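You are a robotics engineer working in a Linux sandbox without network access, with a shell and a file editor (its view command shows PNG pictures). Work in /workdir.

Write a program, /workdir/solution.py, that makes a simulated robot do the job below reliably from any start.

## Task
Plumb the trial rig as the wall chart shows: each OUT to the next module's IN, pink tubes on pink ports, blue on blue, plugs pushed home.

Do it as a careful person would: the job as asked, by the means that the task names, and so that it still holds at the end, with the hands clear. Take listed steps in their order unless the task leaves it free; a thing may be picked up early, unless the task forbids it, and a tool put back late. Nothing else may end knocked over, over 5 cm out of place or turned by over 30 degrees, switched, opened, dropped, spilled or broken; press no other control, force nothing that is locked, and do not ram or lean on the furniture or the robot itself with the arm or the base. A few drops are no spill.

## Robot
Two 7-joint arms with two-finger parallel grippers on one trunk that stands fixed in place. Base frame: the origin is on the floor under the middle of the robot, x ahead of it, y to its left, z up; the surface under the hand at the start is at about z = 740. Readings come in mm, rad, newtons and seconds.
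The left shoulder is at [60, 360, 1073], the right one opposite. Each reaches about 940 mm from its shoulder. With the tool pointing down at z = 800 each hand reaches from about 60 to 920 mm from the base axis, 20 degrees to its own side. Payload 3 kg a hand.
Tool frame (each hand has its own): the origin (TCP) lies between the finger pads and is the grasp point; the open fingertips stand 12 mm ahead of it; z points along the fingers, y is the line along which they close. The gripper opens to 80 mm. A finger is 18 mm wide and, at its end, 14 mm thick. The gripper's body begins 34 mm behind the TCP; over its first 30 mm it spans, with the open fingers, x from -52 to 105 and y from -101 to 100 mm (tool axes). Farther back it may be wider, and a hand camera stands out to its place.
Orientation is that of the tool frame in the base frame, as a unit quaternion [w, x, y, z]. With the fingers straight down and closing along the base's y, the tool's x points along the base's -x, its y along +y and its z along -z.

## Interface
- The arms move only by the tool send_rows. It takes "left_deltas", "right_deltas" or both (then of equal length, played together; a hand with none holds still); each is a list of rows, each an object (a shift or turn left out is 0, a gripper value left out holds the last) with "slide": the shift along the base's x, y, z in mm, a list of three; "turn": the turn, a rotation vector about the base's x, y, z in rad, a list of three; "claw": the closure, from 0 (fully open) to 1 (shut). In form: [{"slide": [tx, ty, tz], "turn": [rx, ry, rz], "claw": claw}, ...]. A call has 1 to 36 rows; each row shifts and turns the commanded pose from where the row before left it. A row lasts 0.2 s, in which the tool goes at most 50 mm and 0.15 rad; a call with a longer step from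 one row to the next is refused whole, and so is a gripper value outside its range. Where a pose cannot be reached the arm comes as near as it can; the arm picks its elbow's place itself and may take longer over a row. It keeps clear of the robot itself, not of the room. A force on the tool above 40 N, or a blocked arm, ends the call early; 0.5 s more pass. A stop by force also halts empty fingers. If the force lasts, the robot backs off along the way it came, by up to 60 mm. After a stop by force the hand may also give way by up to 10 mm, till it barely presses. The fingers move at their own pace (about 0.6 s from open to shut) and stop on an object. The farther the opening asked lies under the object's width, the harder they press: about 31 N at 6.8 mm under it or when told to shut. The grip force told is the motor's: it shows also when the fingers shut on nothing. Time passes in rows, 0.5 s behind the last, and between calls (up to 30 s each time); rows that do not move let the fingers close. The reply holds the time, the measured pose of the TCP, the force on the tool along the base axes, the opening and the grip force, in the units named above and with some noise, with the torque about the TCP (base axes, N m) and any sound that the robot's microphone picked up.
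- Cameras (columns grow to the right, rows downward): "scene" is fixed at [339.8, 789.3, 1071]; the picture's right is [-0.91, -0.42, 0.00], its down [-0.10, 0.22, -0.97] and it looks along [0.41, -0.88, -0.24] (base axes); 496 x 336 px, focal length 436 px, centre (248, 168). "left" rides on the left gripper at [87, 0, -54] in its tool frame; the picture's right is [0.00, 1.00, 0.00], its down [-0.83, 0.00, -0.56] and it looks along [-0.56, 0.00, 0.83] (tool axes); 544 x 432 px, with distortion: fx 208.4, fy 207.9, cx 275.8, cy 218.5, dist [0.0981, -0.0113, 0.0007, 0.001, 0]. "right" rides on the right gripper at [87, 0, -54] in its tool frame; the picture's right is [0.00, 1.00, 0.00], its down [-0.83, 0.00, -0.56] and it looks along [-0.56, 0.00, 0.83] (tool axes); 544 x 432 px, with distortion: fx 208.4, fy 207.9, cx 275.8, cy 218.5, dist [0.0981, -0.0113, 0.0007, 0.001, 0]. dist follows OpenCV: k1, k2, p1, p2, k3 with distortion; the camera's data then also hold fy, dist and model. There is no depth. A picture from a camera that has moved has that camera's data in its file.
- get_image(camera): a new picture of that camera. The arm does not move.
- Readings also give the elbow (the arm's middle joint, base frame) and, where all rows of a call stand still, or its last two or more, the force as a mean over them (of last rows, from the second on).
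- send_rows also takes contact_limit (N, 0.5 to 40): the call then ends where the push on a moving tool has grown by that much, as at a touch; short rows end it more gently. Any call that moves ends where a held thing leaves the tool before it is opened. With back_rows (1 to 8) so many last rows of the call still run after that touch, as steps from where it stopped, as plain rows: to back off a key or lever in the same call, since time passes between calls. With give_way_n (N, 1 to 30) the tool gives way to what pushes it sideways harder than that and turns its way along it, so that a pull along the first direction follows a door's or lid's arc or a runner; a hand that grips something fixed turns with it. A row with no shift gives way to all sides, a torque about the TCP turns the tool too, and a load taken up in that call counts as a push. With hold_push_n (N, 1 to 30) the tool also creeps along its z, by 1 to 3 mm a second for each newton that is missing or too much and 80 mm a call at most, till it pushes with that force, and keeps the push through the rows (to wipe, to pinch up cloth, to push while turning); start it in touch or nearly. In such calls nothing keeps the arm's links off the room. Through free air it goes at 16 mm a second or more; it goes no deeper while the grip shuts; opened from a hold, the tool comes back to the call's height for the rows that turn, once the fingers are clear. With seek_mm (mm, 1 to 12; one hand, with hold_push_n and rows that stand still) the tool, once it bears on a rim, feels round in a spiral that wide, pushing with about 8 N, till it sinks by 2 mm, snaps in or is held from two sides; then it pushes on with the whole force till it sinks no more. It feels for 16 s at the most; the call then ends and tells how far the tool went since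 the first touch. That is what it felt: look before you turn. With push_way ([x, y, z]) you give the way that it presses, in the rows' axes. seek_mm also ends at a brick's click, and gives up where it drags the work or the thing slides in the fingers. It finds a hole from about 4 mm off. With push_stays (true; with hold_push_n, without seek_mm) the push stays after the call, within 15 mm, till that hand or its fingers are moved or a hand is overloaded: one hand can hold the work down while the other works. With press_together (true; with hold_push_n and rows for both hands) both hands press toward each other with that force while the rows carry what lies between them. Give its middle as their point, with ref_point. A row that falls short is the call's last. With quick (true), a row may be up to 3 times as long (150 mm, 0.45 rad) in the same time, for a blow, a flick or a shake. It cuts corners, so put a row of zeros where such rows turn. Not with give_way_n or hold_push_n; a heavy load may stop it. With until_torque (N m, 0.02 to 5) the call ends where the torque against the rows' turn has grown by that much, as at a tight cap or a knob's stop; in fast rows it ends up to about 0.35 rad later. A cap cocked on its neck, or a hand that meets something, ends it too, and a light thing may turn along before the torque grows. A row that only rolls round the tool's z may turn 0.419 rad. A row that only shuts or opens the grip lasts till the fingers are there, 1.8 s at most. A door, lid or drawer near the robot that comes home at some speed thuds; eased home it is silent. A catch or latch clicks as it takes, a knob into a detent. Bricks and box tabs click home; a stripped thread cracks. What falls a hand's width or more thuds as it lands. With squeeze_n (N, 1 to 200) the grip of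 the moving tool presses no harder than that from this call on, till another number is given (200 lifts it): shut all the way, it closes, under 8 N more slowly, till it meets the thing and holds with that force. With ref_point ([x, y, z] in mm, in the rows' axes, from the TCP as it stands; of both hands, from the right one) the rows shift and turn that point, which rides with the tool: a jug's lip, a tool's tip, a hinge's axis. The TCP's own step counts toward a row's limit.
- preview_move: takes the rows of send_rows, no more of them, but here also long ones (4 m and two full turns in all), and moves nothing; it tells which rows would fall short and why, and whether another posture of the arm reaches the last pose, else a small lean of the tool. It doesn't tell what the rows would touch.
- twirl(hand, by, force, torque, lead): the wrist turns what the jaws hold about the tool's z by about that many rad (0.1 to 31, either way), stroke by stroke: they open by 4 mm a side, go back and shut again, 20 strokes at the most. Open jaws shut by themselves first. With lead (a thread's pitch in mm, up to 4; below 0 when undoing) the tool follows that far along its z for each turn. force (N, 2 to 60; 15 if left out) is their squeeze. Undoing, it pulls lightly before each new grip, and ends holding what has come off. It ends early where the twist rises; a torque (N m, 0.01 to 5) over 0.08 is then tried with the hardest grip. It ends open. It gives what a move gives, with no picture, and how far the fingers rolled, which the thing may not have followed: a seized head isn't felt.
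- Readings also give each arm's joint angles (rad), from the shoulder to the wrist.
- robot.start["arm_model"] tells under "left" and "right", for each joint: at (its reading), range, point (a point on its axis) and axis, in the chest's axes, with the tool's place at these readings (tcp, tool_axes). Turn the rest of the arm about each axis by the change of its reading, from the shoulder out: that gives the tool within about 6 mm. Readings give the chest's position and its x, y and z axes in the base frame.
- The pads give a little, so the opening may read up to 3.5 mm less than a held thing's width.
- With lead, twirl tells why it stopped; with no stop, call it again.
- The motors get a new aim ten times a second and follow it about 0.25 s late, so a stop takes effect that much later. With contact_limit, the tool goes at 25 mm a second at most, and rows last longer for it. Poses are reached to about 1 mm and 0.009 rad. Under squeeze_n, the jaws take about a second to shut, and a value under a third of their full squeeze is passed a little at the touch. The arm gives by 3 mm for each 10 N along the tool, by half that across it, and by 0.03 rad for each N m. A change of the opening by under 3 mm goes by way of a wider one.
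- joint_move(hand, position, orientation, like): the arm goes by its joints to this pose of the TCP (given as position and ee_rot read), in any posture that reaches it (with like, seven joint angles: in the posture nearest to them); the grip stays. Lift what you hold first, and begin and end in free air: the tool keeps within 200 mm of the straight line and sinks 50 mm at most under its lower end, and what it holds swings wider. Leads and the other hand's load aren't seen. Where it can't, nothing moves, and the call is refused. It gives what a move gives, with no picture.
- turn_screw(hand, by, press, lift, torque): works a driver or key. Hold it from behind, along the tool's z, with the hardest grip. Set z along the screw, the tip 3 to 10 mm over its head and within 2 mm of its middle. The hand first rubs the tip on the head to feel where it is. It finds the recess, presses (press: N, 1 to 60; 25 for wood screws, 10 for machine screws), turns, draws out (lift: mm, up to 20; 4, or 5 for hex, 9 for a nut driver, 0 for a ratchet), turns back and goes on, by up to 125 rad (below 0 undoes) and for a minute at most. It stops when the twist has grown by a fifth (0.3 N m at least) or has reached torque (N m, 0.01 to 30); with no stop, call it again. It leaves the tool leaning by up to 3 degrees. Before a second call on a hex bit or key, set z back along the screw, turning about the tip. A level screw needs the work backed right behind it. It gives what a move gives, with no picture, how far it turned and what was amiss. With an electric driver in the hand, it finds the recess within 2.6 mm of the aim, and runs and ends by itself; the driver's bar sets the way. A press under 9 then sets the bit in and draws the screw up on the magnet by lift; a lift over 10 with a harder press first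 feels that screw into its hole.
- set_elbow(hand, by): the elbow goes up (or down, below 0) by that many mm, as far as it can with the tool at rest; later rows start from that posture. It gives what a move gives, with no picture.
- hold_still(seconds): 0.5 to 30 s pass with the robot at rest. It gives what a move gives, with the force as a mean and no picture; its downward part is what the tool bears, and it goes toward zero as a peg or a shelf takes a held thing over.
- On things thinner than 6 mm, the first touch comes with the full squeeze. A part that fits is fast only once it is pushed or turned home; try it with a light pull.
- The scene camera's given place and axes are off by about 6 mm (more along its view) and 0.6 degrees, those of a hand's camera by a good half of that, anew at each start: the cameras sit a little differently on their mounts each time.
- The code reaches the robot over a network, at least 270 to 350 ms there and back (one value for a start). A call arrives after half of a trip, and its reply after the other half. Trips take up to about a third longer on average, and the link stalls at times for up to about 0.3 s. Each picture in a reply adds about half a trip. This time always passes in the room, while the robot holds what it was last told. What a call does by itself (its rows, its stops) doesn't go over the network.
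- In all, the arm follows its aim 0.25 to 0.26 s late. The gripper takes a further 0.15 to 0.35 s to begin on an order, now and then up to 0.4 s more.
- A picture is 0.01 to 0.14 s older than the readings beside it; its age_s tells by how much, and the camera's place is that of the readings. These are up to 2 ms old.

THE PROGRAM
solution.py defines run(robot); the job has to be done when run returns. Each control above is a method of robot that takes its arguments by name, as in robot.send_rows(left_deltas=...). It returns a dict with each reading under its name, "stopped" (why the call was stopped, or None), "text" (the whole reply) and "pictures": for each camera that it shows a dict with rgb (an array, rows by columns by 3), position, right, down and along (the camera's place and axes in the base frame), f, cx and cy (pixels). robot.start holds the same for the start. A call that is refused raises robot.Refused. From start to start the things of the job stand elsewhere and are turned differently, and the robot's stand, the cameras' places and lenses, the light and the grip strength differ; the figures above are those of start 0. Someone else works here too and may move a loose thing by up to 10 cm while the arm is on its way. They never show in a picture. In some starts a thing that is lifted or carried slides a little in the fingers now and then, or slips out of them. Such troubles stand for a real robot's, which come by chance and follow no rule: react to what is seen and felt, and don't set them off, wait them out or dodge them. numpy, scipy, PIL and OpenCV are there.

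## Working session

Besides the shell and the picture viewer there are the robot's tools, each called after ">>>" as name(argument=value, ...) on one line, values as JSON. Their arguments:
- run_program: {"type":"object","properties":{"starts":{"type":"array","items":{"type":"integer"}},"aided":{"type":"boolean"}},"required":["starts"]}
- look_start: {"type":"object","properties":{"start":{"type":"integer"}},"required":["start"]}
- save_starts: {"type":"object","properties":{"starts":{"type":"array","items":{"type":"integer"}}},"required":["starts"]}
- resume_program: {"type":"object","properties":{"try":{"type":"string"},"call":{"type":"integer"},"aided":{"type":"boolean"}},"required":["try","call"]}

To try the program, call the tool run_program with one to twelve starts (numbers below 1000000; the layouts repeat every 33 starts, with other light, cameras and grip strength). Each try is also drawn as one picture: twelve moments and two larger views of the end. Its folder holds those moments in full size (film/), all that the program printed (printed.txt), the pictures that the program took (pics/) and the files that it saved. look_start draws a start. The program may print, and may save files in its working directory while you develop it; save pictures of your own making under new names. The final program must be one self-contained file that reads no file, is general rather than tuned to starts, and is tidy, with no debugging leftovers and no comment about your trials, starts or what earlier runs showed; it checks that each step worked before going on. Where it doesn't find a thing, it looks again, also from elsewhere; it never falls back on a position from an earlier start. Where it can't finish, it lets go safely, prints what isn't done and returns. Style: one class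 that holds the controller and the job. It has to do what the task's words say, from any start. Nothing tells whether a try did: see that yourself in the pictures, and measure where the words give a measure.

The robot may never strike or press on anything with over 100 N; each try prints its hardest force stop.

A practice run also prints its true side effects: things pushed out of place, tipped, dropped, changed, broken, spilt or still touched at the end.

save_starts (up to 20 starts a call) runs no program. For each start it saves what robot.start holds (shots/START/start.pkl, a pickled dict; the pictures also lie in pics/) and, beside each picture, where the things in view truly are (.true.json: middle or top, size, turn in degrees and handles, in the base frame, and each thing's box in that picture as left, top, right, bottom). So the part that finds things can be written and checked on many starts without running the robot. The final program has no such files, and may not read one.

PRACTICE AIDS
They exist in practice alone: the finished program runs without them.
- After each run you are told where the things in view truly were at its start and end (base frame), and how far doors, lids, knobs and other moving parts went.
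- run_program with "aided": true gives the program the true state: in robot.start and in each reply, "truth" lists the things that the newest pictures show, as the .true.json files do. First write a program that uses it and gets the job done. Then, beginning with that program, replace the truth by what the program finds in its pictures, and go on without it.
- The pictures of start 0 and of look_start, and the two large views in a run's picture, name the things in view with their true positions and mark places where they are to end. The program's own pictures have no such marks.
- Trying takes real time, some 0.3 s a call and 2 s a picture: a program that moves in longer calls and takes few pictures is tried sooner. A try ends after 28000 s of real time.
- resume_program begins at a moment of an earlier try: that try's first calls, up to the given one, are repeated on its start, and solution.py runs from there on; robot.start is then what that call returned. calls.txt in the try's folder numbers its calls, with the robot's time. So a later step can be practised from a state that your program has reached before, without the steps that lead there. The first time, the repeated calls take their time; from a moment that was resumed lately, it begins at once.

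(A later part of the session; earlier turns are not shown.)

View /workdir/view/m0.png

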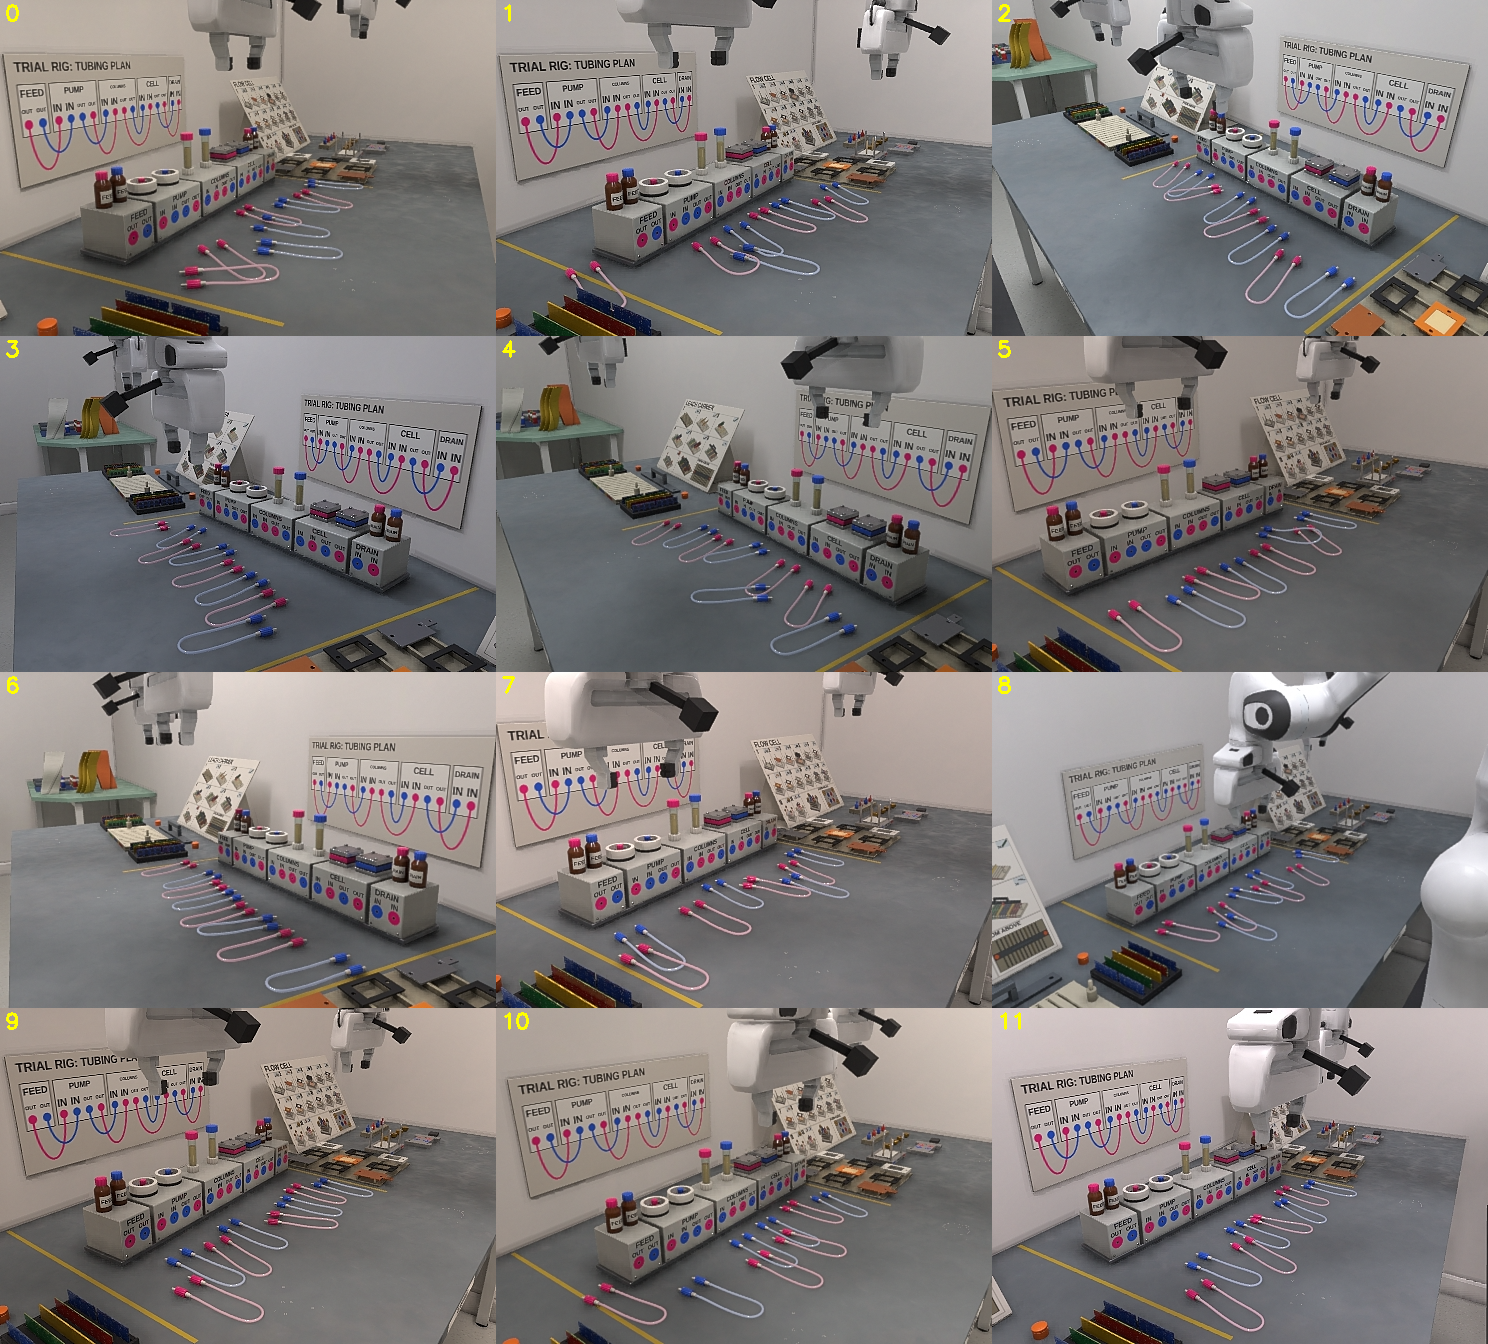

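View /workdir/view/m1.png

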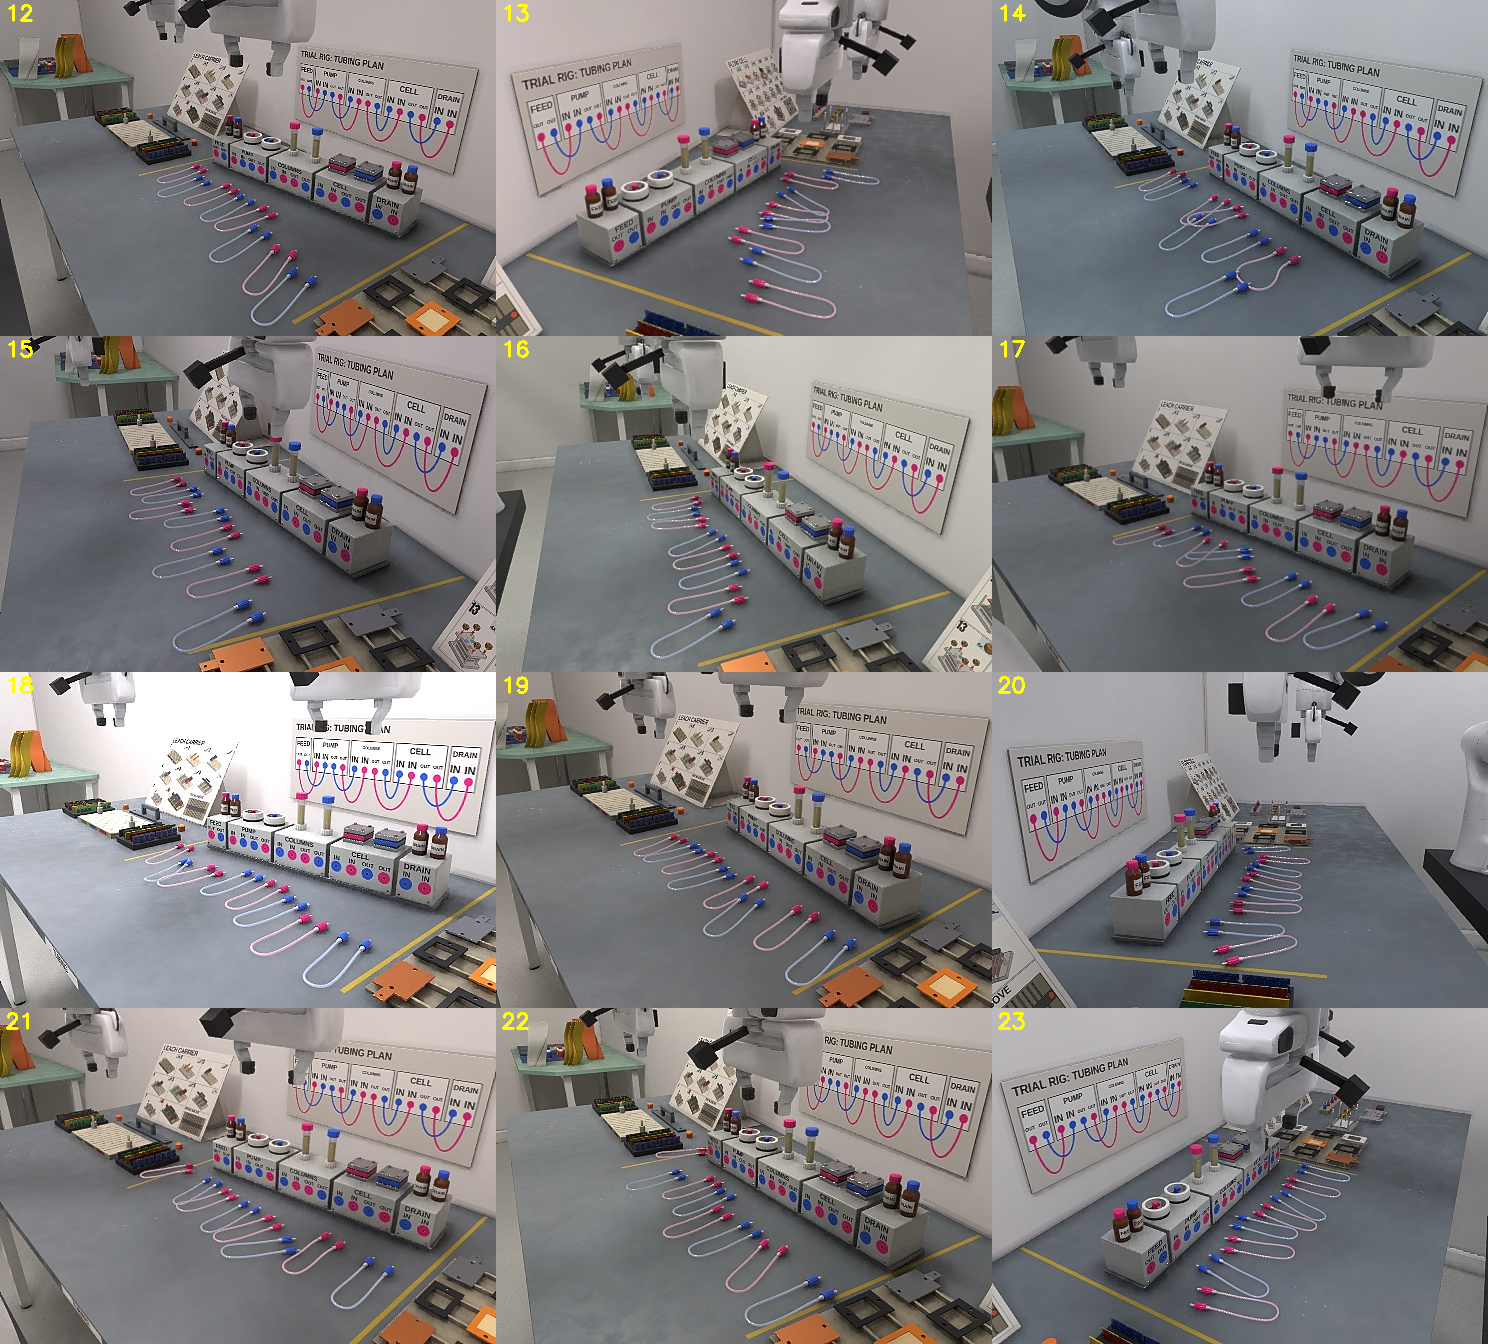

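View /workdir/view/m2.png

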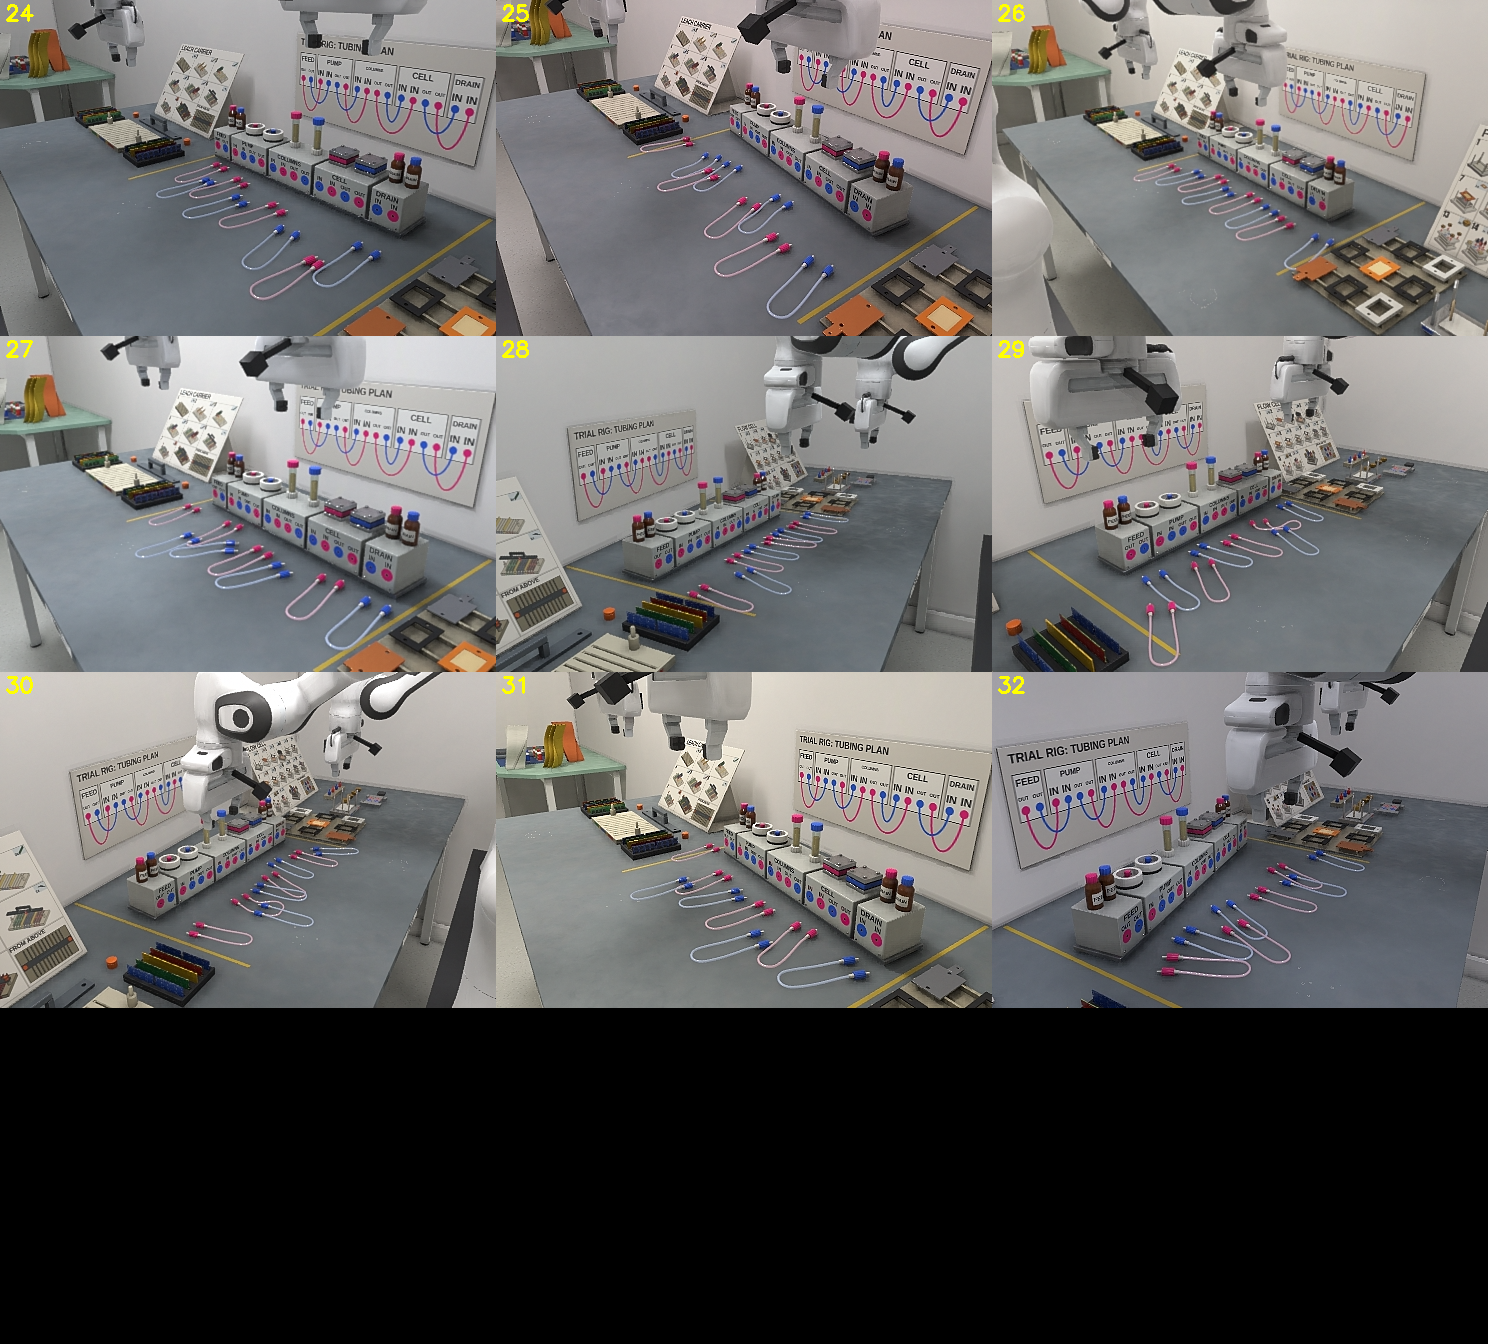

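```bash
cd /workdir; cat > common.py <<'EOF'
import pickle, json, numpy as np, cv2
def load(s):
    return pickle.load(open(f'/workdir/shots/{s}/start.pkl','rb'))
def truth(s):
    out=[];seen=set()
    for c in ('scene','left','right'):
        for t in json.load(open(f'/workdir/shots/{s}/pics/000_{c}.true.json'))['things']:
            k=(t['name'],tuple(t.get('centre',t.get('top',[]))))
            if k not in seen: seen.add(k); out.append(t)
    return out
def project(cam,P):
    P=np.asarray(P,float)
    d=P-np.asarray(cam['position'])
    x=d@np.asarray(cam['right']);y=d@np.asarray(cam['down']);z=d@np.asarray(cam['along'])
    z=np.where(z<1e-3,1e-3,z)
    x=x/z;y=y/z
    if 'dist' in cam:
        k1,k2,p1,p2,k3=cam['dist']
        r2=np.minimum(x*x+y*y,4)
        g=1+k1*r2+k2*r2*r2+k3*r2**3
        x,y=x*g+2*p1*x*y+p2*(r2+2*x*x), y*g+p1*(r2+2*y*y)+2*p2*x*y
    return np.stack([cam['f']*x+cam['cx'],cam.get('fy',cam['f'])*y+cam['cy']],-1)
def ortho(cam,z=744,xr=(430,900),yr=(-420,420),s=1.0):
    xs=np.arange(xr[1],xr[0],-1/s); ys=np.arange(yr[1],yr[0],-1/s)
    X,Y=np.meshgrid(xs,ys,indexing='ij')
    uv=project(cam,np.stack([X,Y,np.full_like(X,z)],-1)).astype(np.float32)
    return cv2.remap(cam['rgb'],uv[...,0],uv[...,1],cv2.INTER_LINEAR)
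EOF
python3 - <<'EOF'
from common import *
names=set()
for s in range(33):
    T=truth(s)
    for t in T: names.add(t['name'])
    P=np.array([t['centre']+[t['yaw'],t['tilt']] for t in T if 'plug' in t['name']])
    print(s,len(P),P.min(0),P.max(0))
print(names)
for k in range(3):
    ims=[]
    for s in range(k*12,k*12+12):
        if s>32: ims.append(np.zeros_like(ims[0])); continue
        d=load(s)
        a=ortho(d['pictures']['left'],s=0.7);b=ortho(d['pictures']['right'],s=0.7)
        h=a.shape[1]//2
        im=np.hstack([a[:,:h],b[:,h:]])[:,:,::-1].copy()
        cv2.putText(im,str(s),(5,20),0,0.7,(0,255,255),2)
        ims.append(im)
    cv2.imwrite(f'view/m{k}.png',np.vstack([np.hstack(ims[i*3:i*3+3]) for i in range(4)]))
EOF
```

```text
0 10 [ 612.  -55.  746. -119.   88.] [732. 293. 750. -56.  91.]
1 10 [ 652.  -71.  746. -113.   88.] [843. 338. 747. -82.  90.]
2 10 [ 664. -130.  746. -119.   88.] [702. 253. 747. -61.  90.]
3 10 [ 592. -129.  746.  -97.   90.] [679. 213. 746. -62.  90.]
4 10 [ 618.  -55.  746. -103.   90.] [739. 339. 746. -67.  90.]
5 10 [ 647. -116.  746. -100.   90.] [701. 246. 746. -83.  90.]
6 10 [ 667. -127.  746.  -91.   90.] [702. 259. 746. -80.  90.]
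7 10 [ 666.  -64.  746. -100.   88.] [746. 312. 747. -67.  90.]
8 10 [ 607.  -21.  746. -102.   88.] [716. 339. 749. -71.  90.]
9 10 [ 600.  -65.  746. -100.   90.] [689. 263. 746. -62.  90.]
10 10 [620. -71. 746. -94.  87.] [778. 328. 747. -79.  90.]
11 10 [ 609.   13.  746. -104.   90.] [676. 328. 746. -74.  90.]
12 10 [ 637. -131.  746.  -95.   90.] [682. 227. 746. -81.  90.]
13 10 [580. -97. 746. -94.  89.] [678. 222. 746. -70.  91.]
14 10 [ 626.  -44.  746. -103.   89.] [725. 284. 746. -67.  90.]
15 10 [626. -21. 746. -93.  90.] [694. 321. 746. -80.  90.]
16 10 [ 639. -128.  746. -107.   90.] [670. 223. 746. -72.  90.]
17 10 [ 621.   30.  746. -128.   88.] [700. 386. 746. -70.  90.]
18 10 [ 606. -124.  746. -102.   87.] [678. 267. 749. -64.  91.]
19 10 [ 635. -130.  746. -100.   90.] [666. 232. 746. -78.  90.]
20 10 [ 659. -177.  746. -108.   90.] [717. 216. 746. -55.  90.]
21 10 [ 651. -119.  746. -129.   87.] [703. 271. 747. -79.  91.]
22 10 [ 620.  -55.  746. -117.   90.] [751. 332. 746. -81.  90.]
23 10 [ 609. -121.  746.  -96.   90.] [679. 228. 746. -71.  90.]
24 10 [ 656. -115.  746. -103.   90.] [735. 201. 746. -91.  90.]
25 10 [ 628. -129.  746. -107.   88.] [708. 276. 747. -58.  90.]
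26 10 [ 653.  -76.  746. -104.   90.] [728. 281. 746. -91.  90.]
27 10 [ 633.   -6.  746. -129.   90.] [757. 355. 746. -74.  91.]
28 10 [ 657. -172.  746. -107.   90.] [728. 216. 746. -74.  90.]
29 10 [ 603.  -84.  746. -127.   90.] [726. 237. 746. -76.  90.]
30 10 [ 586.  -15.  746. -113.   88.] [683. 345. 747. -77.  90.]
31 10 [ 611. -117.  746. -109.   89.] [786. 296. 746. -86.  90.]
32 10 [ 632. -113.  746. -114.   88.] [711. 223. 747. -62.  90.]
{'pink jumper tube', 'blue jumper tube', 'pink luer plug', 'blue luer plug'}
```

View /workdir/view/m0.png

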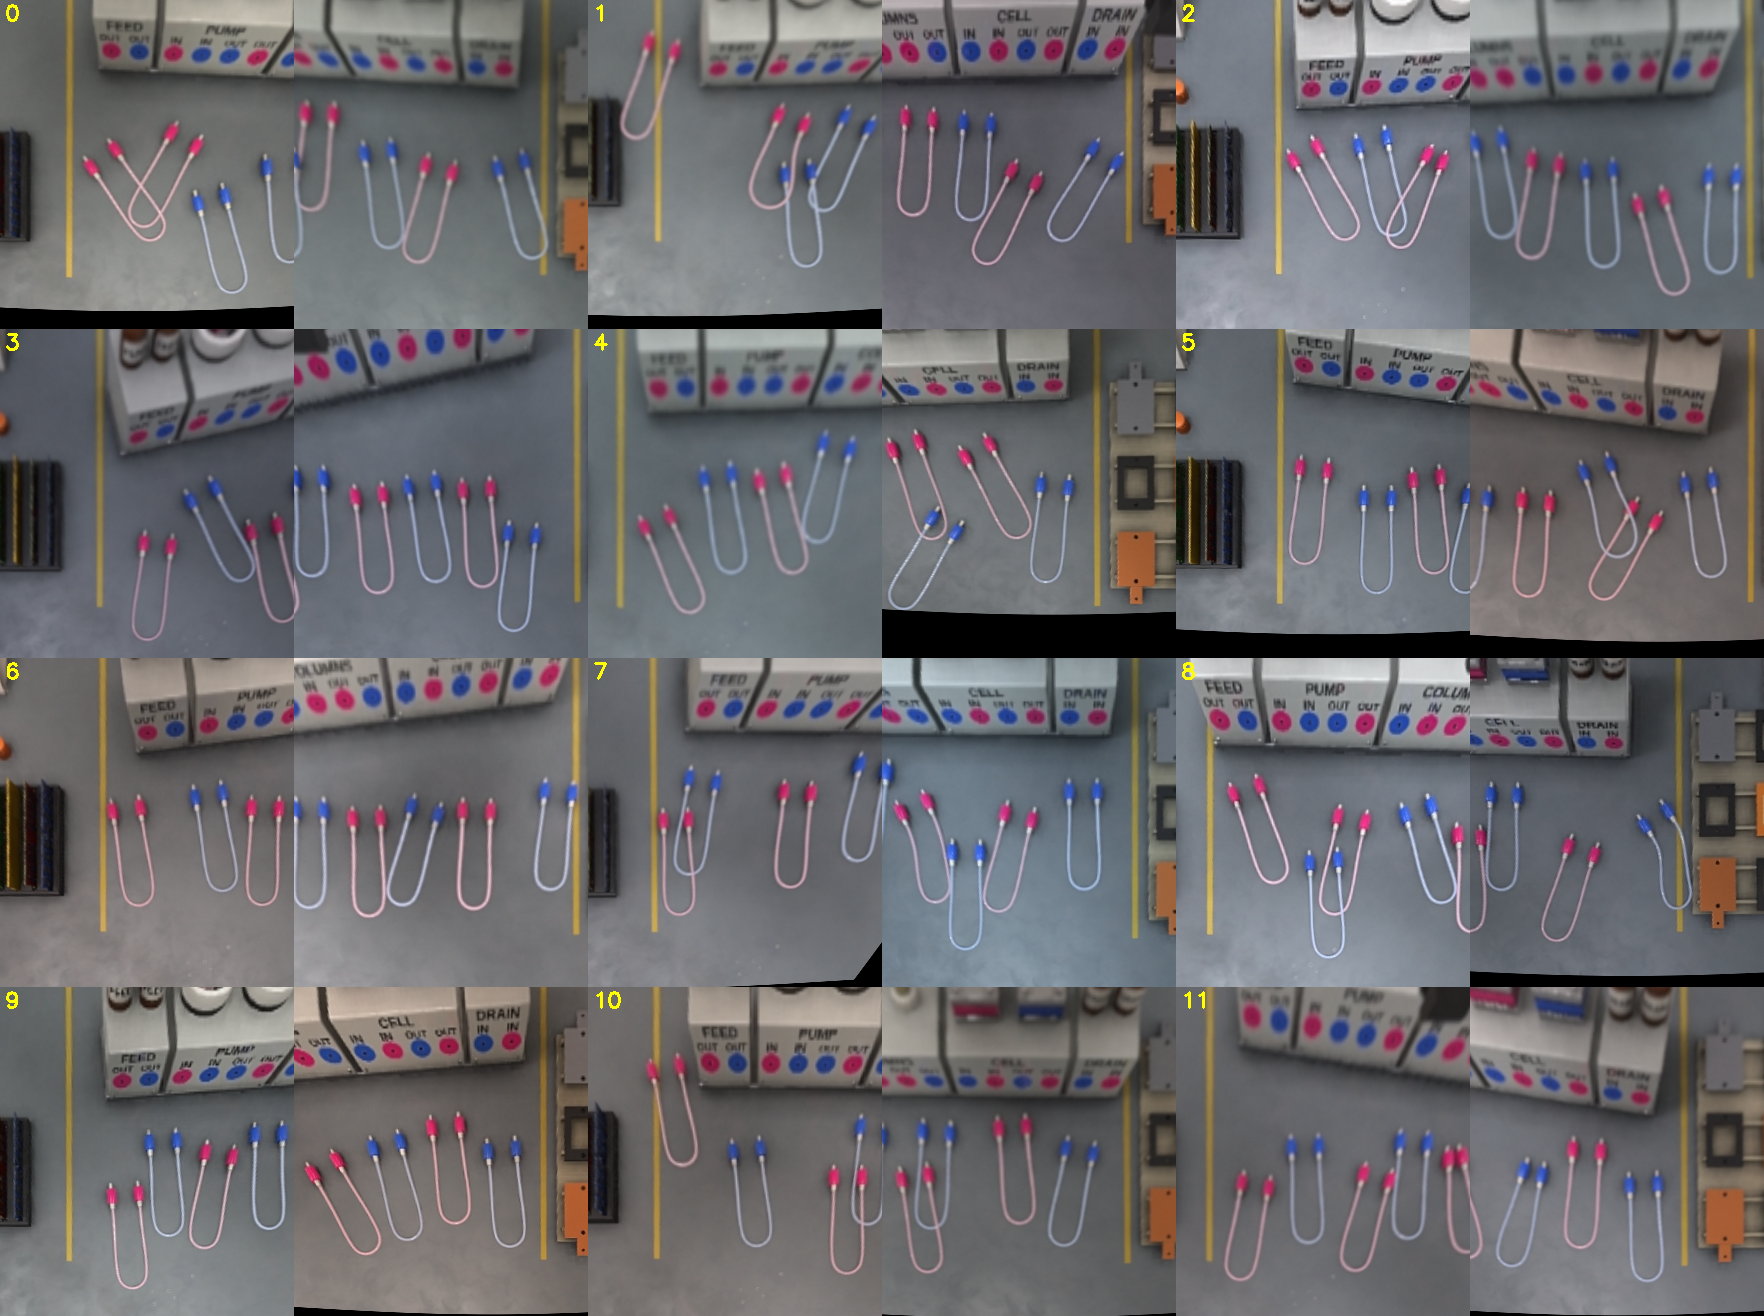

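View /workdir/view/m1.png

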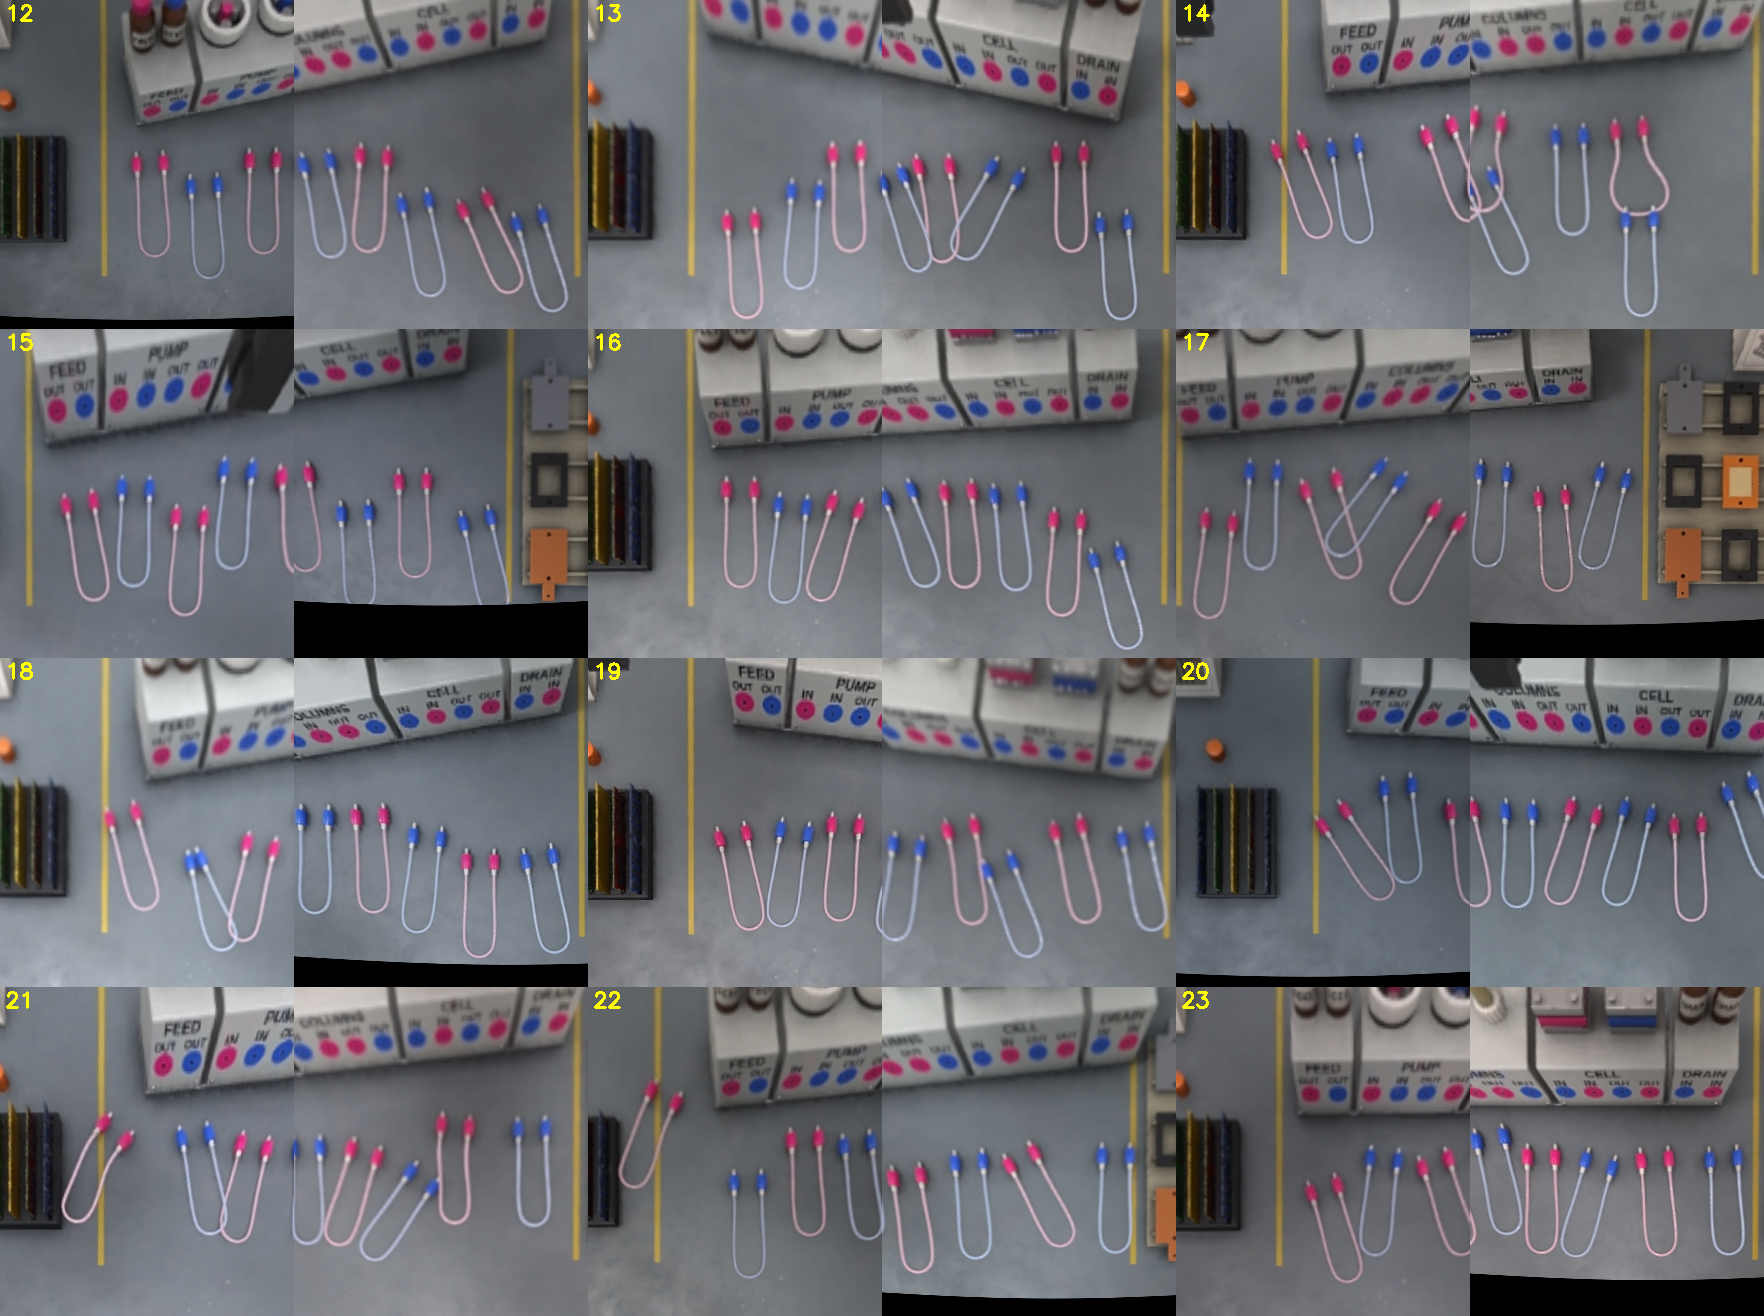

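View /workdir/view/m2.png

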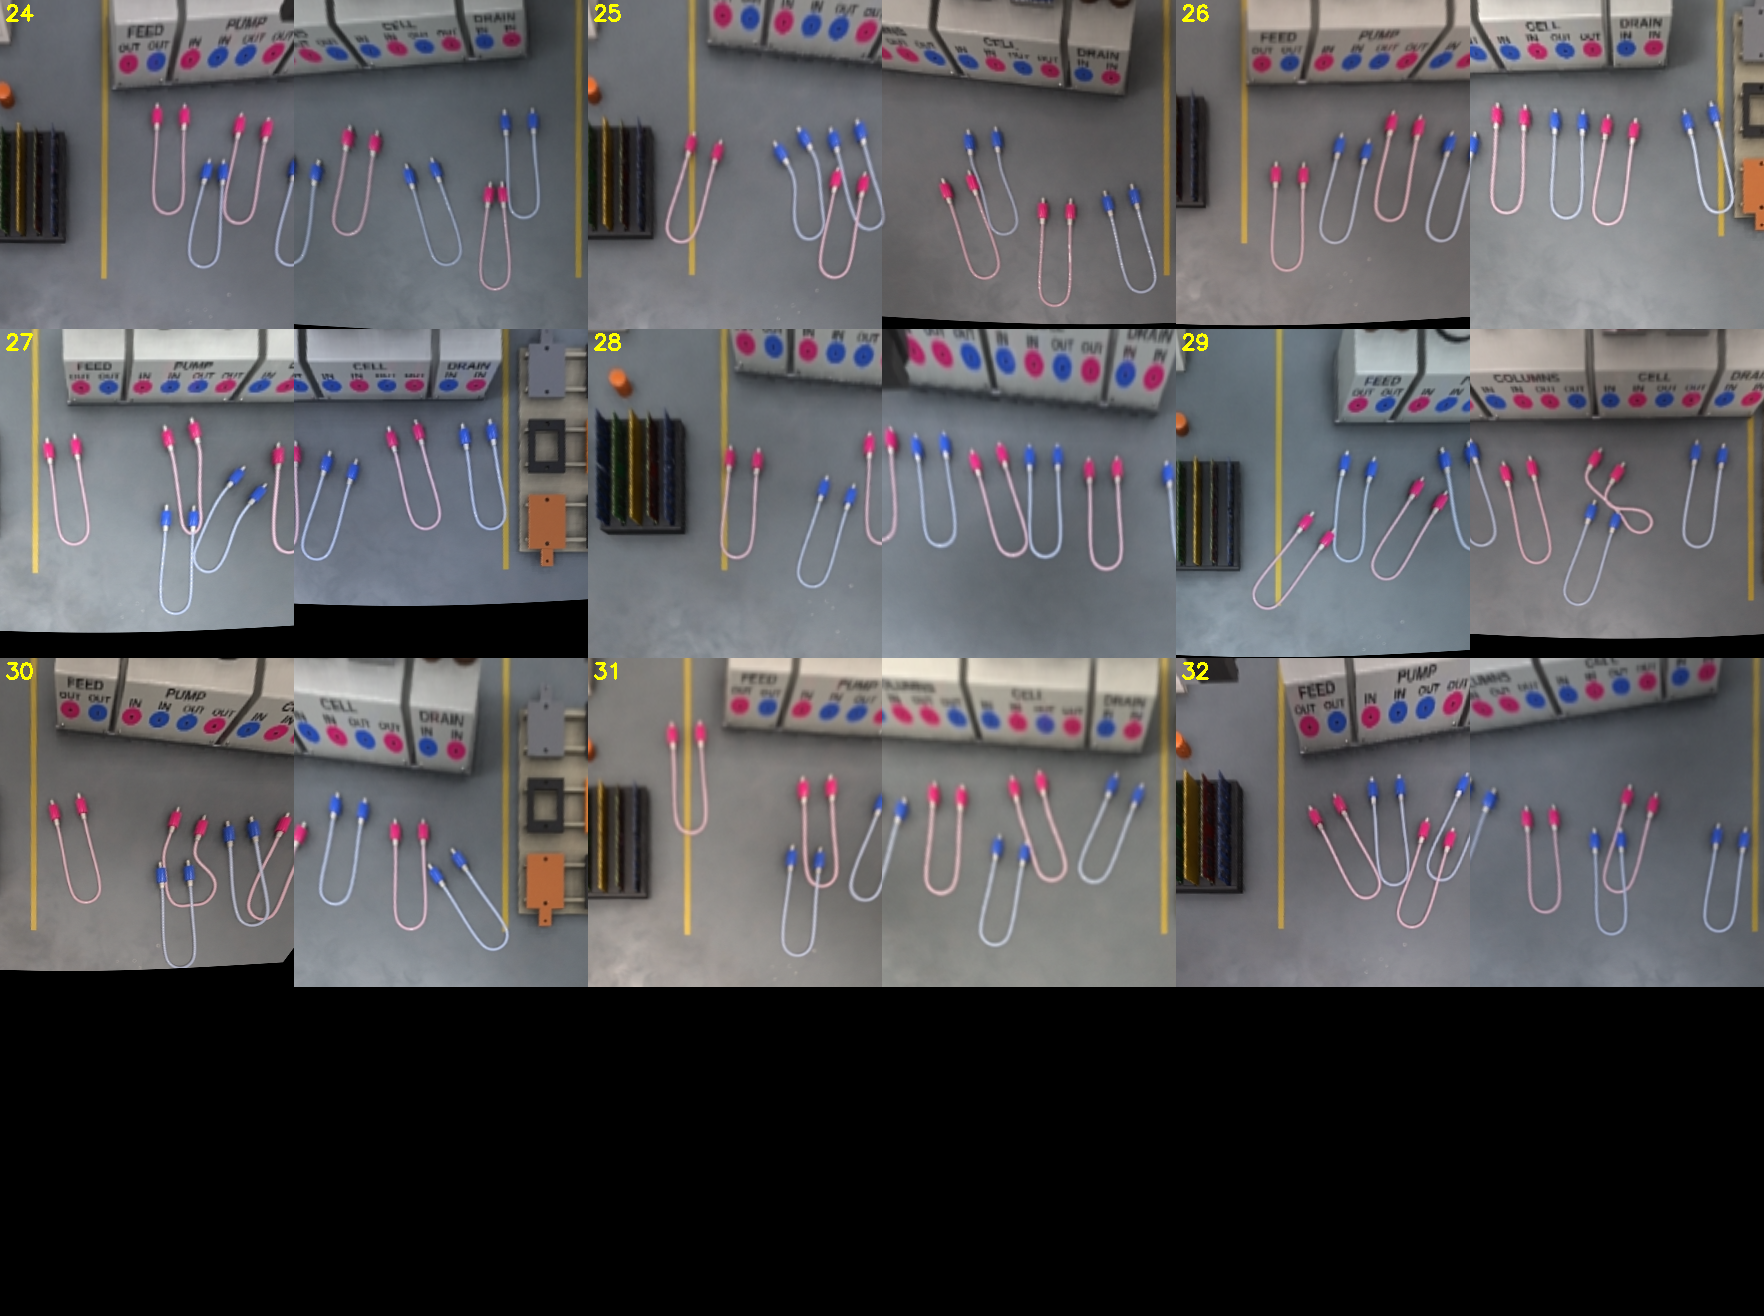

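```bash
cd /workdir; cat >> common.py <<'EOF'
def ray(cam,uv):
    uv=np.asarray(uv,float).reshape(-1,2)
    K=np.array([[cam['f'],0,cam['cx']],[0,cam.get('fy',cam['f']),cam['cy']],[0,0,1]])
    p=cv2.undistortPointsIter(uv.reshape(-1,1,2),K,np.array(cam.get('dist',np.zeros(5)),float),None,None,(3,50,1e-9)).reshape(-1,2)
    d=p[:,:1]*np.asarray(cam['right'])+p[:,1:]*np.asarray(cam['down'])+np.asarray(cam['along'])
    return d/np.linalg.norm(d,axis=1,keepdims=True)
def tri(obs):
    A=np.zeros((3,3));b=np.zeros(3)
    for cam,uv in obs:
        d=ray(cam,uv)[0];M=np.eye(3)-np.outer(d,d);A+=M;b+=M@np.asarray(cam['position'])
    return np.linalg.solve(A,b)
def onplane(cam,uv,z):
    d=ray(cam,uv);o=np.asarray(cam['position'])
    return o+d*((z-o[2])/d[:,2:])
def pic(path):
    c=json.load(open(path[:-4]+'.json'));c['rgb']=cv2.imread(path)[:,:,::-1].copy()
    for k in ('position','right','down','along'): c[k]=np.array(c[k])
    return c
EOF
python3 - <<'EOF'
from common import *
np.set_printoptions(precision=1,suppress=True)
d=load(0)['pictures']
L=lambda x,y:(543-(x-1)/3,431-(y-1)/3)
S=lambda x,y:((x-1)/3,(y-1)/3)
for n,s,l in [('p0',(400,714),(770,588)),('p1',(441,692),(821,589)),('p2',(489,667),(885,592)),('p3',(525,650),(937,593)),('p4',(558,633),(991,595)),('p5',(589,617),(1045,597)),('p6',(624,600),(1114,599)),('p7',(649,586),(1171,600)),
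 ('topfront',(372,628),(739,543)),('topback',(243,620),(748,440)),('botfront',(376,778),(746,614)),('cap',(304,517),(769,393)),('cap col',(615,388),(1378,343)),('pump',(425,540),(921,447))]:
    print(n,tri([(d['scene'],S(*s)),(d['left'],L(*l))]))
EOF
```

```text
p0 [796.1 258.8 783.4]
p1 [795.3 223.5 783.5]
p2 [792.9 179.6 783.6]
p3 [791.7 143.9 783. ]
p4 [790.5 107.6 782.6]
p5 [788.5  72.1 782.8]
p6 [787.5  26.8 781.6]
p7 [786.9  -9.3 781.5]
topfront [792.4 276.5 837.3]
topback [891.3 274.5 830. ]
botfront [797.9 278.1 752.4]
cap [858.  255.8 889.4]
cap col [847.  -64.5 916.8]
pump [854.4 159.1 852.4]
```

```bash
cd /workdir; cat > base_dev.py <<'EOF'
import numpy as np, cv2, pickle, json
from scipy.spatial.transform import Rotation as Rot
np.set_printoptions(precision=2,suppress=True,linewidth=200)
def toolR(yaw,tilt):
    R0=np.array([[-1,0,0],[0,1,0],[0,0,-1.]])
    return Rot.from_euler('z',yaw).as_matrix()@Rot.from_euler('y',-tilt).as_matrix()@R0
class Dev:
    def __init__(s,robot):
        s.r=robot; s.last=robot.start; s.n=0
    def pose(s,h):
        q=s.last[h+'_ee_rot']
        return np.array(s.last[h+'_position'],float),Rot.from_quat([q[1],q[2],q[3],q[0]]).as_matrix()
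    def rows(s,h,p,R,step=35,turn=0.12,claw=None,hold=0):
        p0,R0=s.pose(h)
        d=np.array(p)-p0; w=Rot.from_matrix(R@R0.T).as_rotvec()
        n=int(max(1,np.ceil(np.linalg.norm(d)/step),np.ceil(np.linalg.norm(w)/turn)))
        row={'slide':(d/n).tolist(),'turn':(w/n).tolist()}
        if claw is not None: row['claw']=claw
        return [dict(row) for _ in range(n)]+[{} for _ in range(hold)]
    def send(s,h,rows,**kw):
        s.last=s.r.send_rows(**{h+'_deltas':rows},**kw)
        s.rep(h)
        return s.last
    def rep(s,h):
        l=s.last
        print(h,'t',l['t'],l[h+'_position'],l[h+'_ee_rot'],'F',l[h+'_ft_force'],'M',l[h+'_moment'],'gap',l[h+'_finger_gap'],l[h+'_finger_force'],'stop',l['stopped'],[k for k in l.get('pictures',{})], [x for x in l['text'].split('\n') if not x.startswith(('t:','left_','right_','chest'))])
    def go(s,h,p,R,step=35,turn=0.12,claw=None,hold=0,**kw):
        r=s.send(h,s.rows(h,p,R,step,turn,claw,hold),**kw)
        print('    err',s.pose(h)[0]-p,Rot.from_matrix(s.pose(h)[1]@R.T).as_rotvec()*57.3)
        return r
    def img(s,c):
        r=s.r.get_image(camera=c)
        return r['pictures'][c]
EOF
cat base_dev.py > solution.py; cat >> solution.py <<'EOF'
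def run(robot):
    d=Dev(robot)
    r=robot.get_image(camera='left'); print(r.keys(), r['text'])
    # left: close looks
    d.go('left',[700,180,850],toolR(0,0.25))
    print(d.last['text'])
    d.img('left')
    d.go('left',[750,160,790],toolR(0,0.25))
    d.img('left')
    d.img('scene')
    # right hand looks at the left from the side
    d.go('right',[700,-120,900],toolR(1.2,0.6))
    d.img('right')
    d.go('left',[612,144,790],toolR(np.radians(15),0.25),claw=0.6)
    d.img('left')
    d.go('right',[620,-80,880],toolR(1.4,0.7))
    d.img('right')
    d.img('scene')
    d.go('left',[612,144,765],toolR(np.radians(15),0.25),claw=0.7)
    d.img('left')
    d.img('right')
    d.go('left',[612,144,800],toolR(np.radians(15),0.0))
    d.img('left')
    d.img('right')
EOF
```

```text
(no output)
```

>>> run_program(starts=[0], aided=true)

```text
start 0: the program ran to its end; ended at 20 s after 19 calls; force stops 0; side effects: none; picture: runs/003_start0/film.png
truly, at the start (base frame, mm): pink jumper tube middle [609.0, 231.0, 745.0]; pink luer plug middle [662.0, 293.0, 746.0], turned -56.0 degrees; pink luer plug middle [686.0, 259.0, 747.0], turned -56.0 degrees; blue jumper tube middle [540.0, 104.0, 743.0]; blue luer plug middle [612.0, 144.0, 746.0], turned -75.0 degrees; blue luer plug middle [622.0, 106.0, 746.0], turned -75.0 degrees; pink jumper tube middle [631.0, 202.0, 743.0]; pink luer plug middle [710.0, 182.0, 746.0], turned -119.0 degrees; pink luer plug middle [691.0, 147.0, 746.0], turned -118.0 degrees; blue jumper tube middle [584.0, 16.0, 744.0]; blue luer plug middle [662.0, 48.0, 746.0], turned -83.0 degrees; blue luer plug middle [665.0, -3.0, 750.0], turned -88.0 degrees; pink jumper tube middle [653.0, -25.0, 743.0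]; pink luer plug middle [732.0, -16.0, 746.0], turned -100.0 degrees; pink luer plug middle [731.0, -55.0, 746.0], turned -99.0 degrees; blue jumper tube middle [600.0, -129.0, 743.0]
truly, at the end (base frame, mm): pink jumper tube middle [609.0, 231.0, 745.0]; pink luer plug middle [662.0, 293.0, 746.0], turned -56.0 degrees; pink luer plug middle [686.0, 259.0, 747.0], turned -56.0 degrees; blue jumper tube middle [540.0, 104.0, 743.0]; blue luer plug middle [612.0, 144.0, 746.0], turned -75.0 degrees; blue luer plug middle [622.0, 106.0, 746.0], turned -75.0 degrees; pink jumper tube middle [631.0, 202.0, 743.0]; pink luer plug middle [710.0, 182.0, 746.0], turned -119.0 degrees; pink luer plug middle [691.0, 147.0, 746.0], turned -118.0 degrees; blue jumper tube middle [584.0, 16.0, 744.0]; blue luer plug middle [662.0, 48.0, 746.0], turned -83.0 degrees; blue luer plug middle [665.0, -3.0, 750.0], turned -88.0 degrees; pink jumper tube middle [653.0, -25.0, 743.0]; pink luer plug middle [732.0, -16.0, 746.0], turned -100.0 degrees; pink luer plug middle [731.0, -55.0, 746.0], turned -99.0 degrees; blue jumper tube middle [600.0, -129.0, 743.0]
d', 'text', 'taken', 'truth', 'pictures']) taken
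left t 2.6 [699.8, 180.2, 850.0] [0.124, -0.001, 0.992, 0.0] F [-1.2, 0.4, 0.0] M [0.02, 0.01, 0.02] gap 79.6 0.0 stop None [] ["left joints allow a turn about the tool's z of: [4.538, -2.443]"]
    err [-0.2  0.2  0. ] [-0.01  0.07  0.11]
t: 2.6
left_position: [699.8, 180.2, 850.0]
left_ee_rot: [0.124, -0.001, 0.992, 0.0]
left_ft_force: [-1.2, 0.4, 0.0]
left_moment: [0.02, 0.01, 0.02]
left_finger_gap: 79.6
left_finger_force: 0.0
left_joint angles: [0.251, 0.571, 0.021, 1.946, -0.201, 0.393, 0.445]
left_elbow: [290.8, 299.4, 1293.7]
right_position: [549.9, -279.6, 1129.1]
right_ee_rot: [0.0, 0.0, 1.0, 0.0]
right_ft_force: [0.2, -0.6, 0.6]
right_moment: [0.01, -0.01, 0.0]
right_finger_gap: 80.0
right_finger_force: 0.0
right_joint angles: [0.096, -0.192, 0.063, 2.135, 0.012, 1.199, 0.152]
right_elbow: [80.2, -351.0, 1400.9]
left joints allow a turn about the tool's z of: [4.538, -2.443]
chest position: [-0.2, -0.2, 1072.9]
chest axes: [[1.0, 0.0, 0.0002], [0.0, 1.0, 0.0], [-0.0002, 0.0, 1.0]]
left t 4.7 [750.0, 160.2, 791.1] [0.124, 0.0, 0.992, 0.0] F [0.4, -0.9, 0.1] M [0.02, 0.01, 0.01] gap 79.6 0.1 stop None [] ["left joints allow a turn about the tool's z of: [4.538, -2.269]"]
    err [0.  0.2 1.1] [0.   0.07 0.  ]
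right t 9.1 [699.2, -120.0, 902.3] [0.242, -0.541, 0.789, 0.165] F [-0.3, 0.0, 0.7] M [-0.01, -0.01, 0.01] gap 80.0 0.1 stop None [] ["right joints allow a turn about the tool's z of: [3.84, -3.142]"]
    err [-0.8  0.   2.3] [-0.34  0.04  0.09]
left t 11.5 [611.3, 143.9, 788.5] [0.126, -0.129, 0.984, 0.017] F [0.9, 1.4, -1.1] M [-0.08, 0.02, -0.03] gap 32.8 0.0 stop None [] ["left joints allow a turn about the tool's z of: [5.236, -2.094]"]
    err [-0.7 -0.1 -1.5] [ 0.12 -0.25 -0.06]
right t 13.5 [620.2, -80.4, 879.6] [0.265, -0.606, 0.717, 0.221] F [0.2, 0.3, 0.3] M [0.0, 0.03, -0.01] gap 80.0 0.1 stop None [] ["right joints allow a turn about the tool's z of: [4.014, -3.142]"]
    err [ 0.2 -0.4 -0.4] [ 0.21 -0.28  0.1 ]
left t 16.2 [612.0, 143.2, 764.2] [0.122, -0.128, 0.984, 0.013] F [-0.1, 0.8, -0.6] M [0.02, 0.0, 0.0] gap 24.5 0.0 stop None [] ["left joints allow a turn about the tool's z of: [5.236, -2.094]"]
    err [ 0.  -0.8 -0.8] [-0.37  0.14 -0.22]
left t 18.8 [612.5, 144.8, 800.8] [0.002, -0.132, 0.991, 0.0] F [1.4, 0.0, 0.3] M [0.01, -0.06, 0.0] gap 24.5 0.1 stop None [] ["left joints allow a turn about the tool's z of: [4.887, -2.094]"]
    err [0.5 0.8 0.8] [ 0.03 -0.23  0.17]
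```

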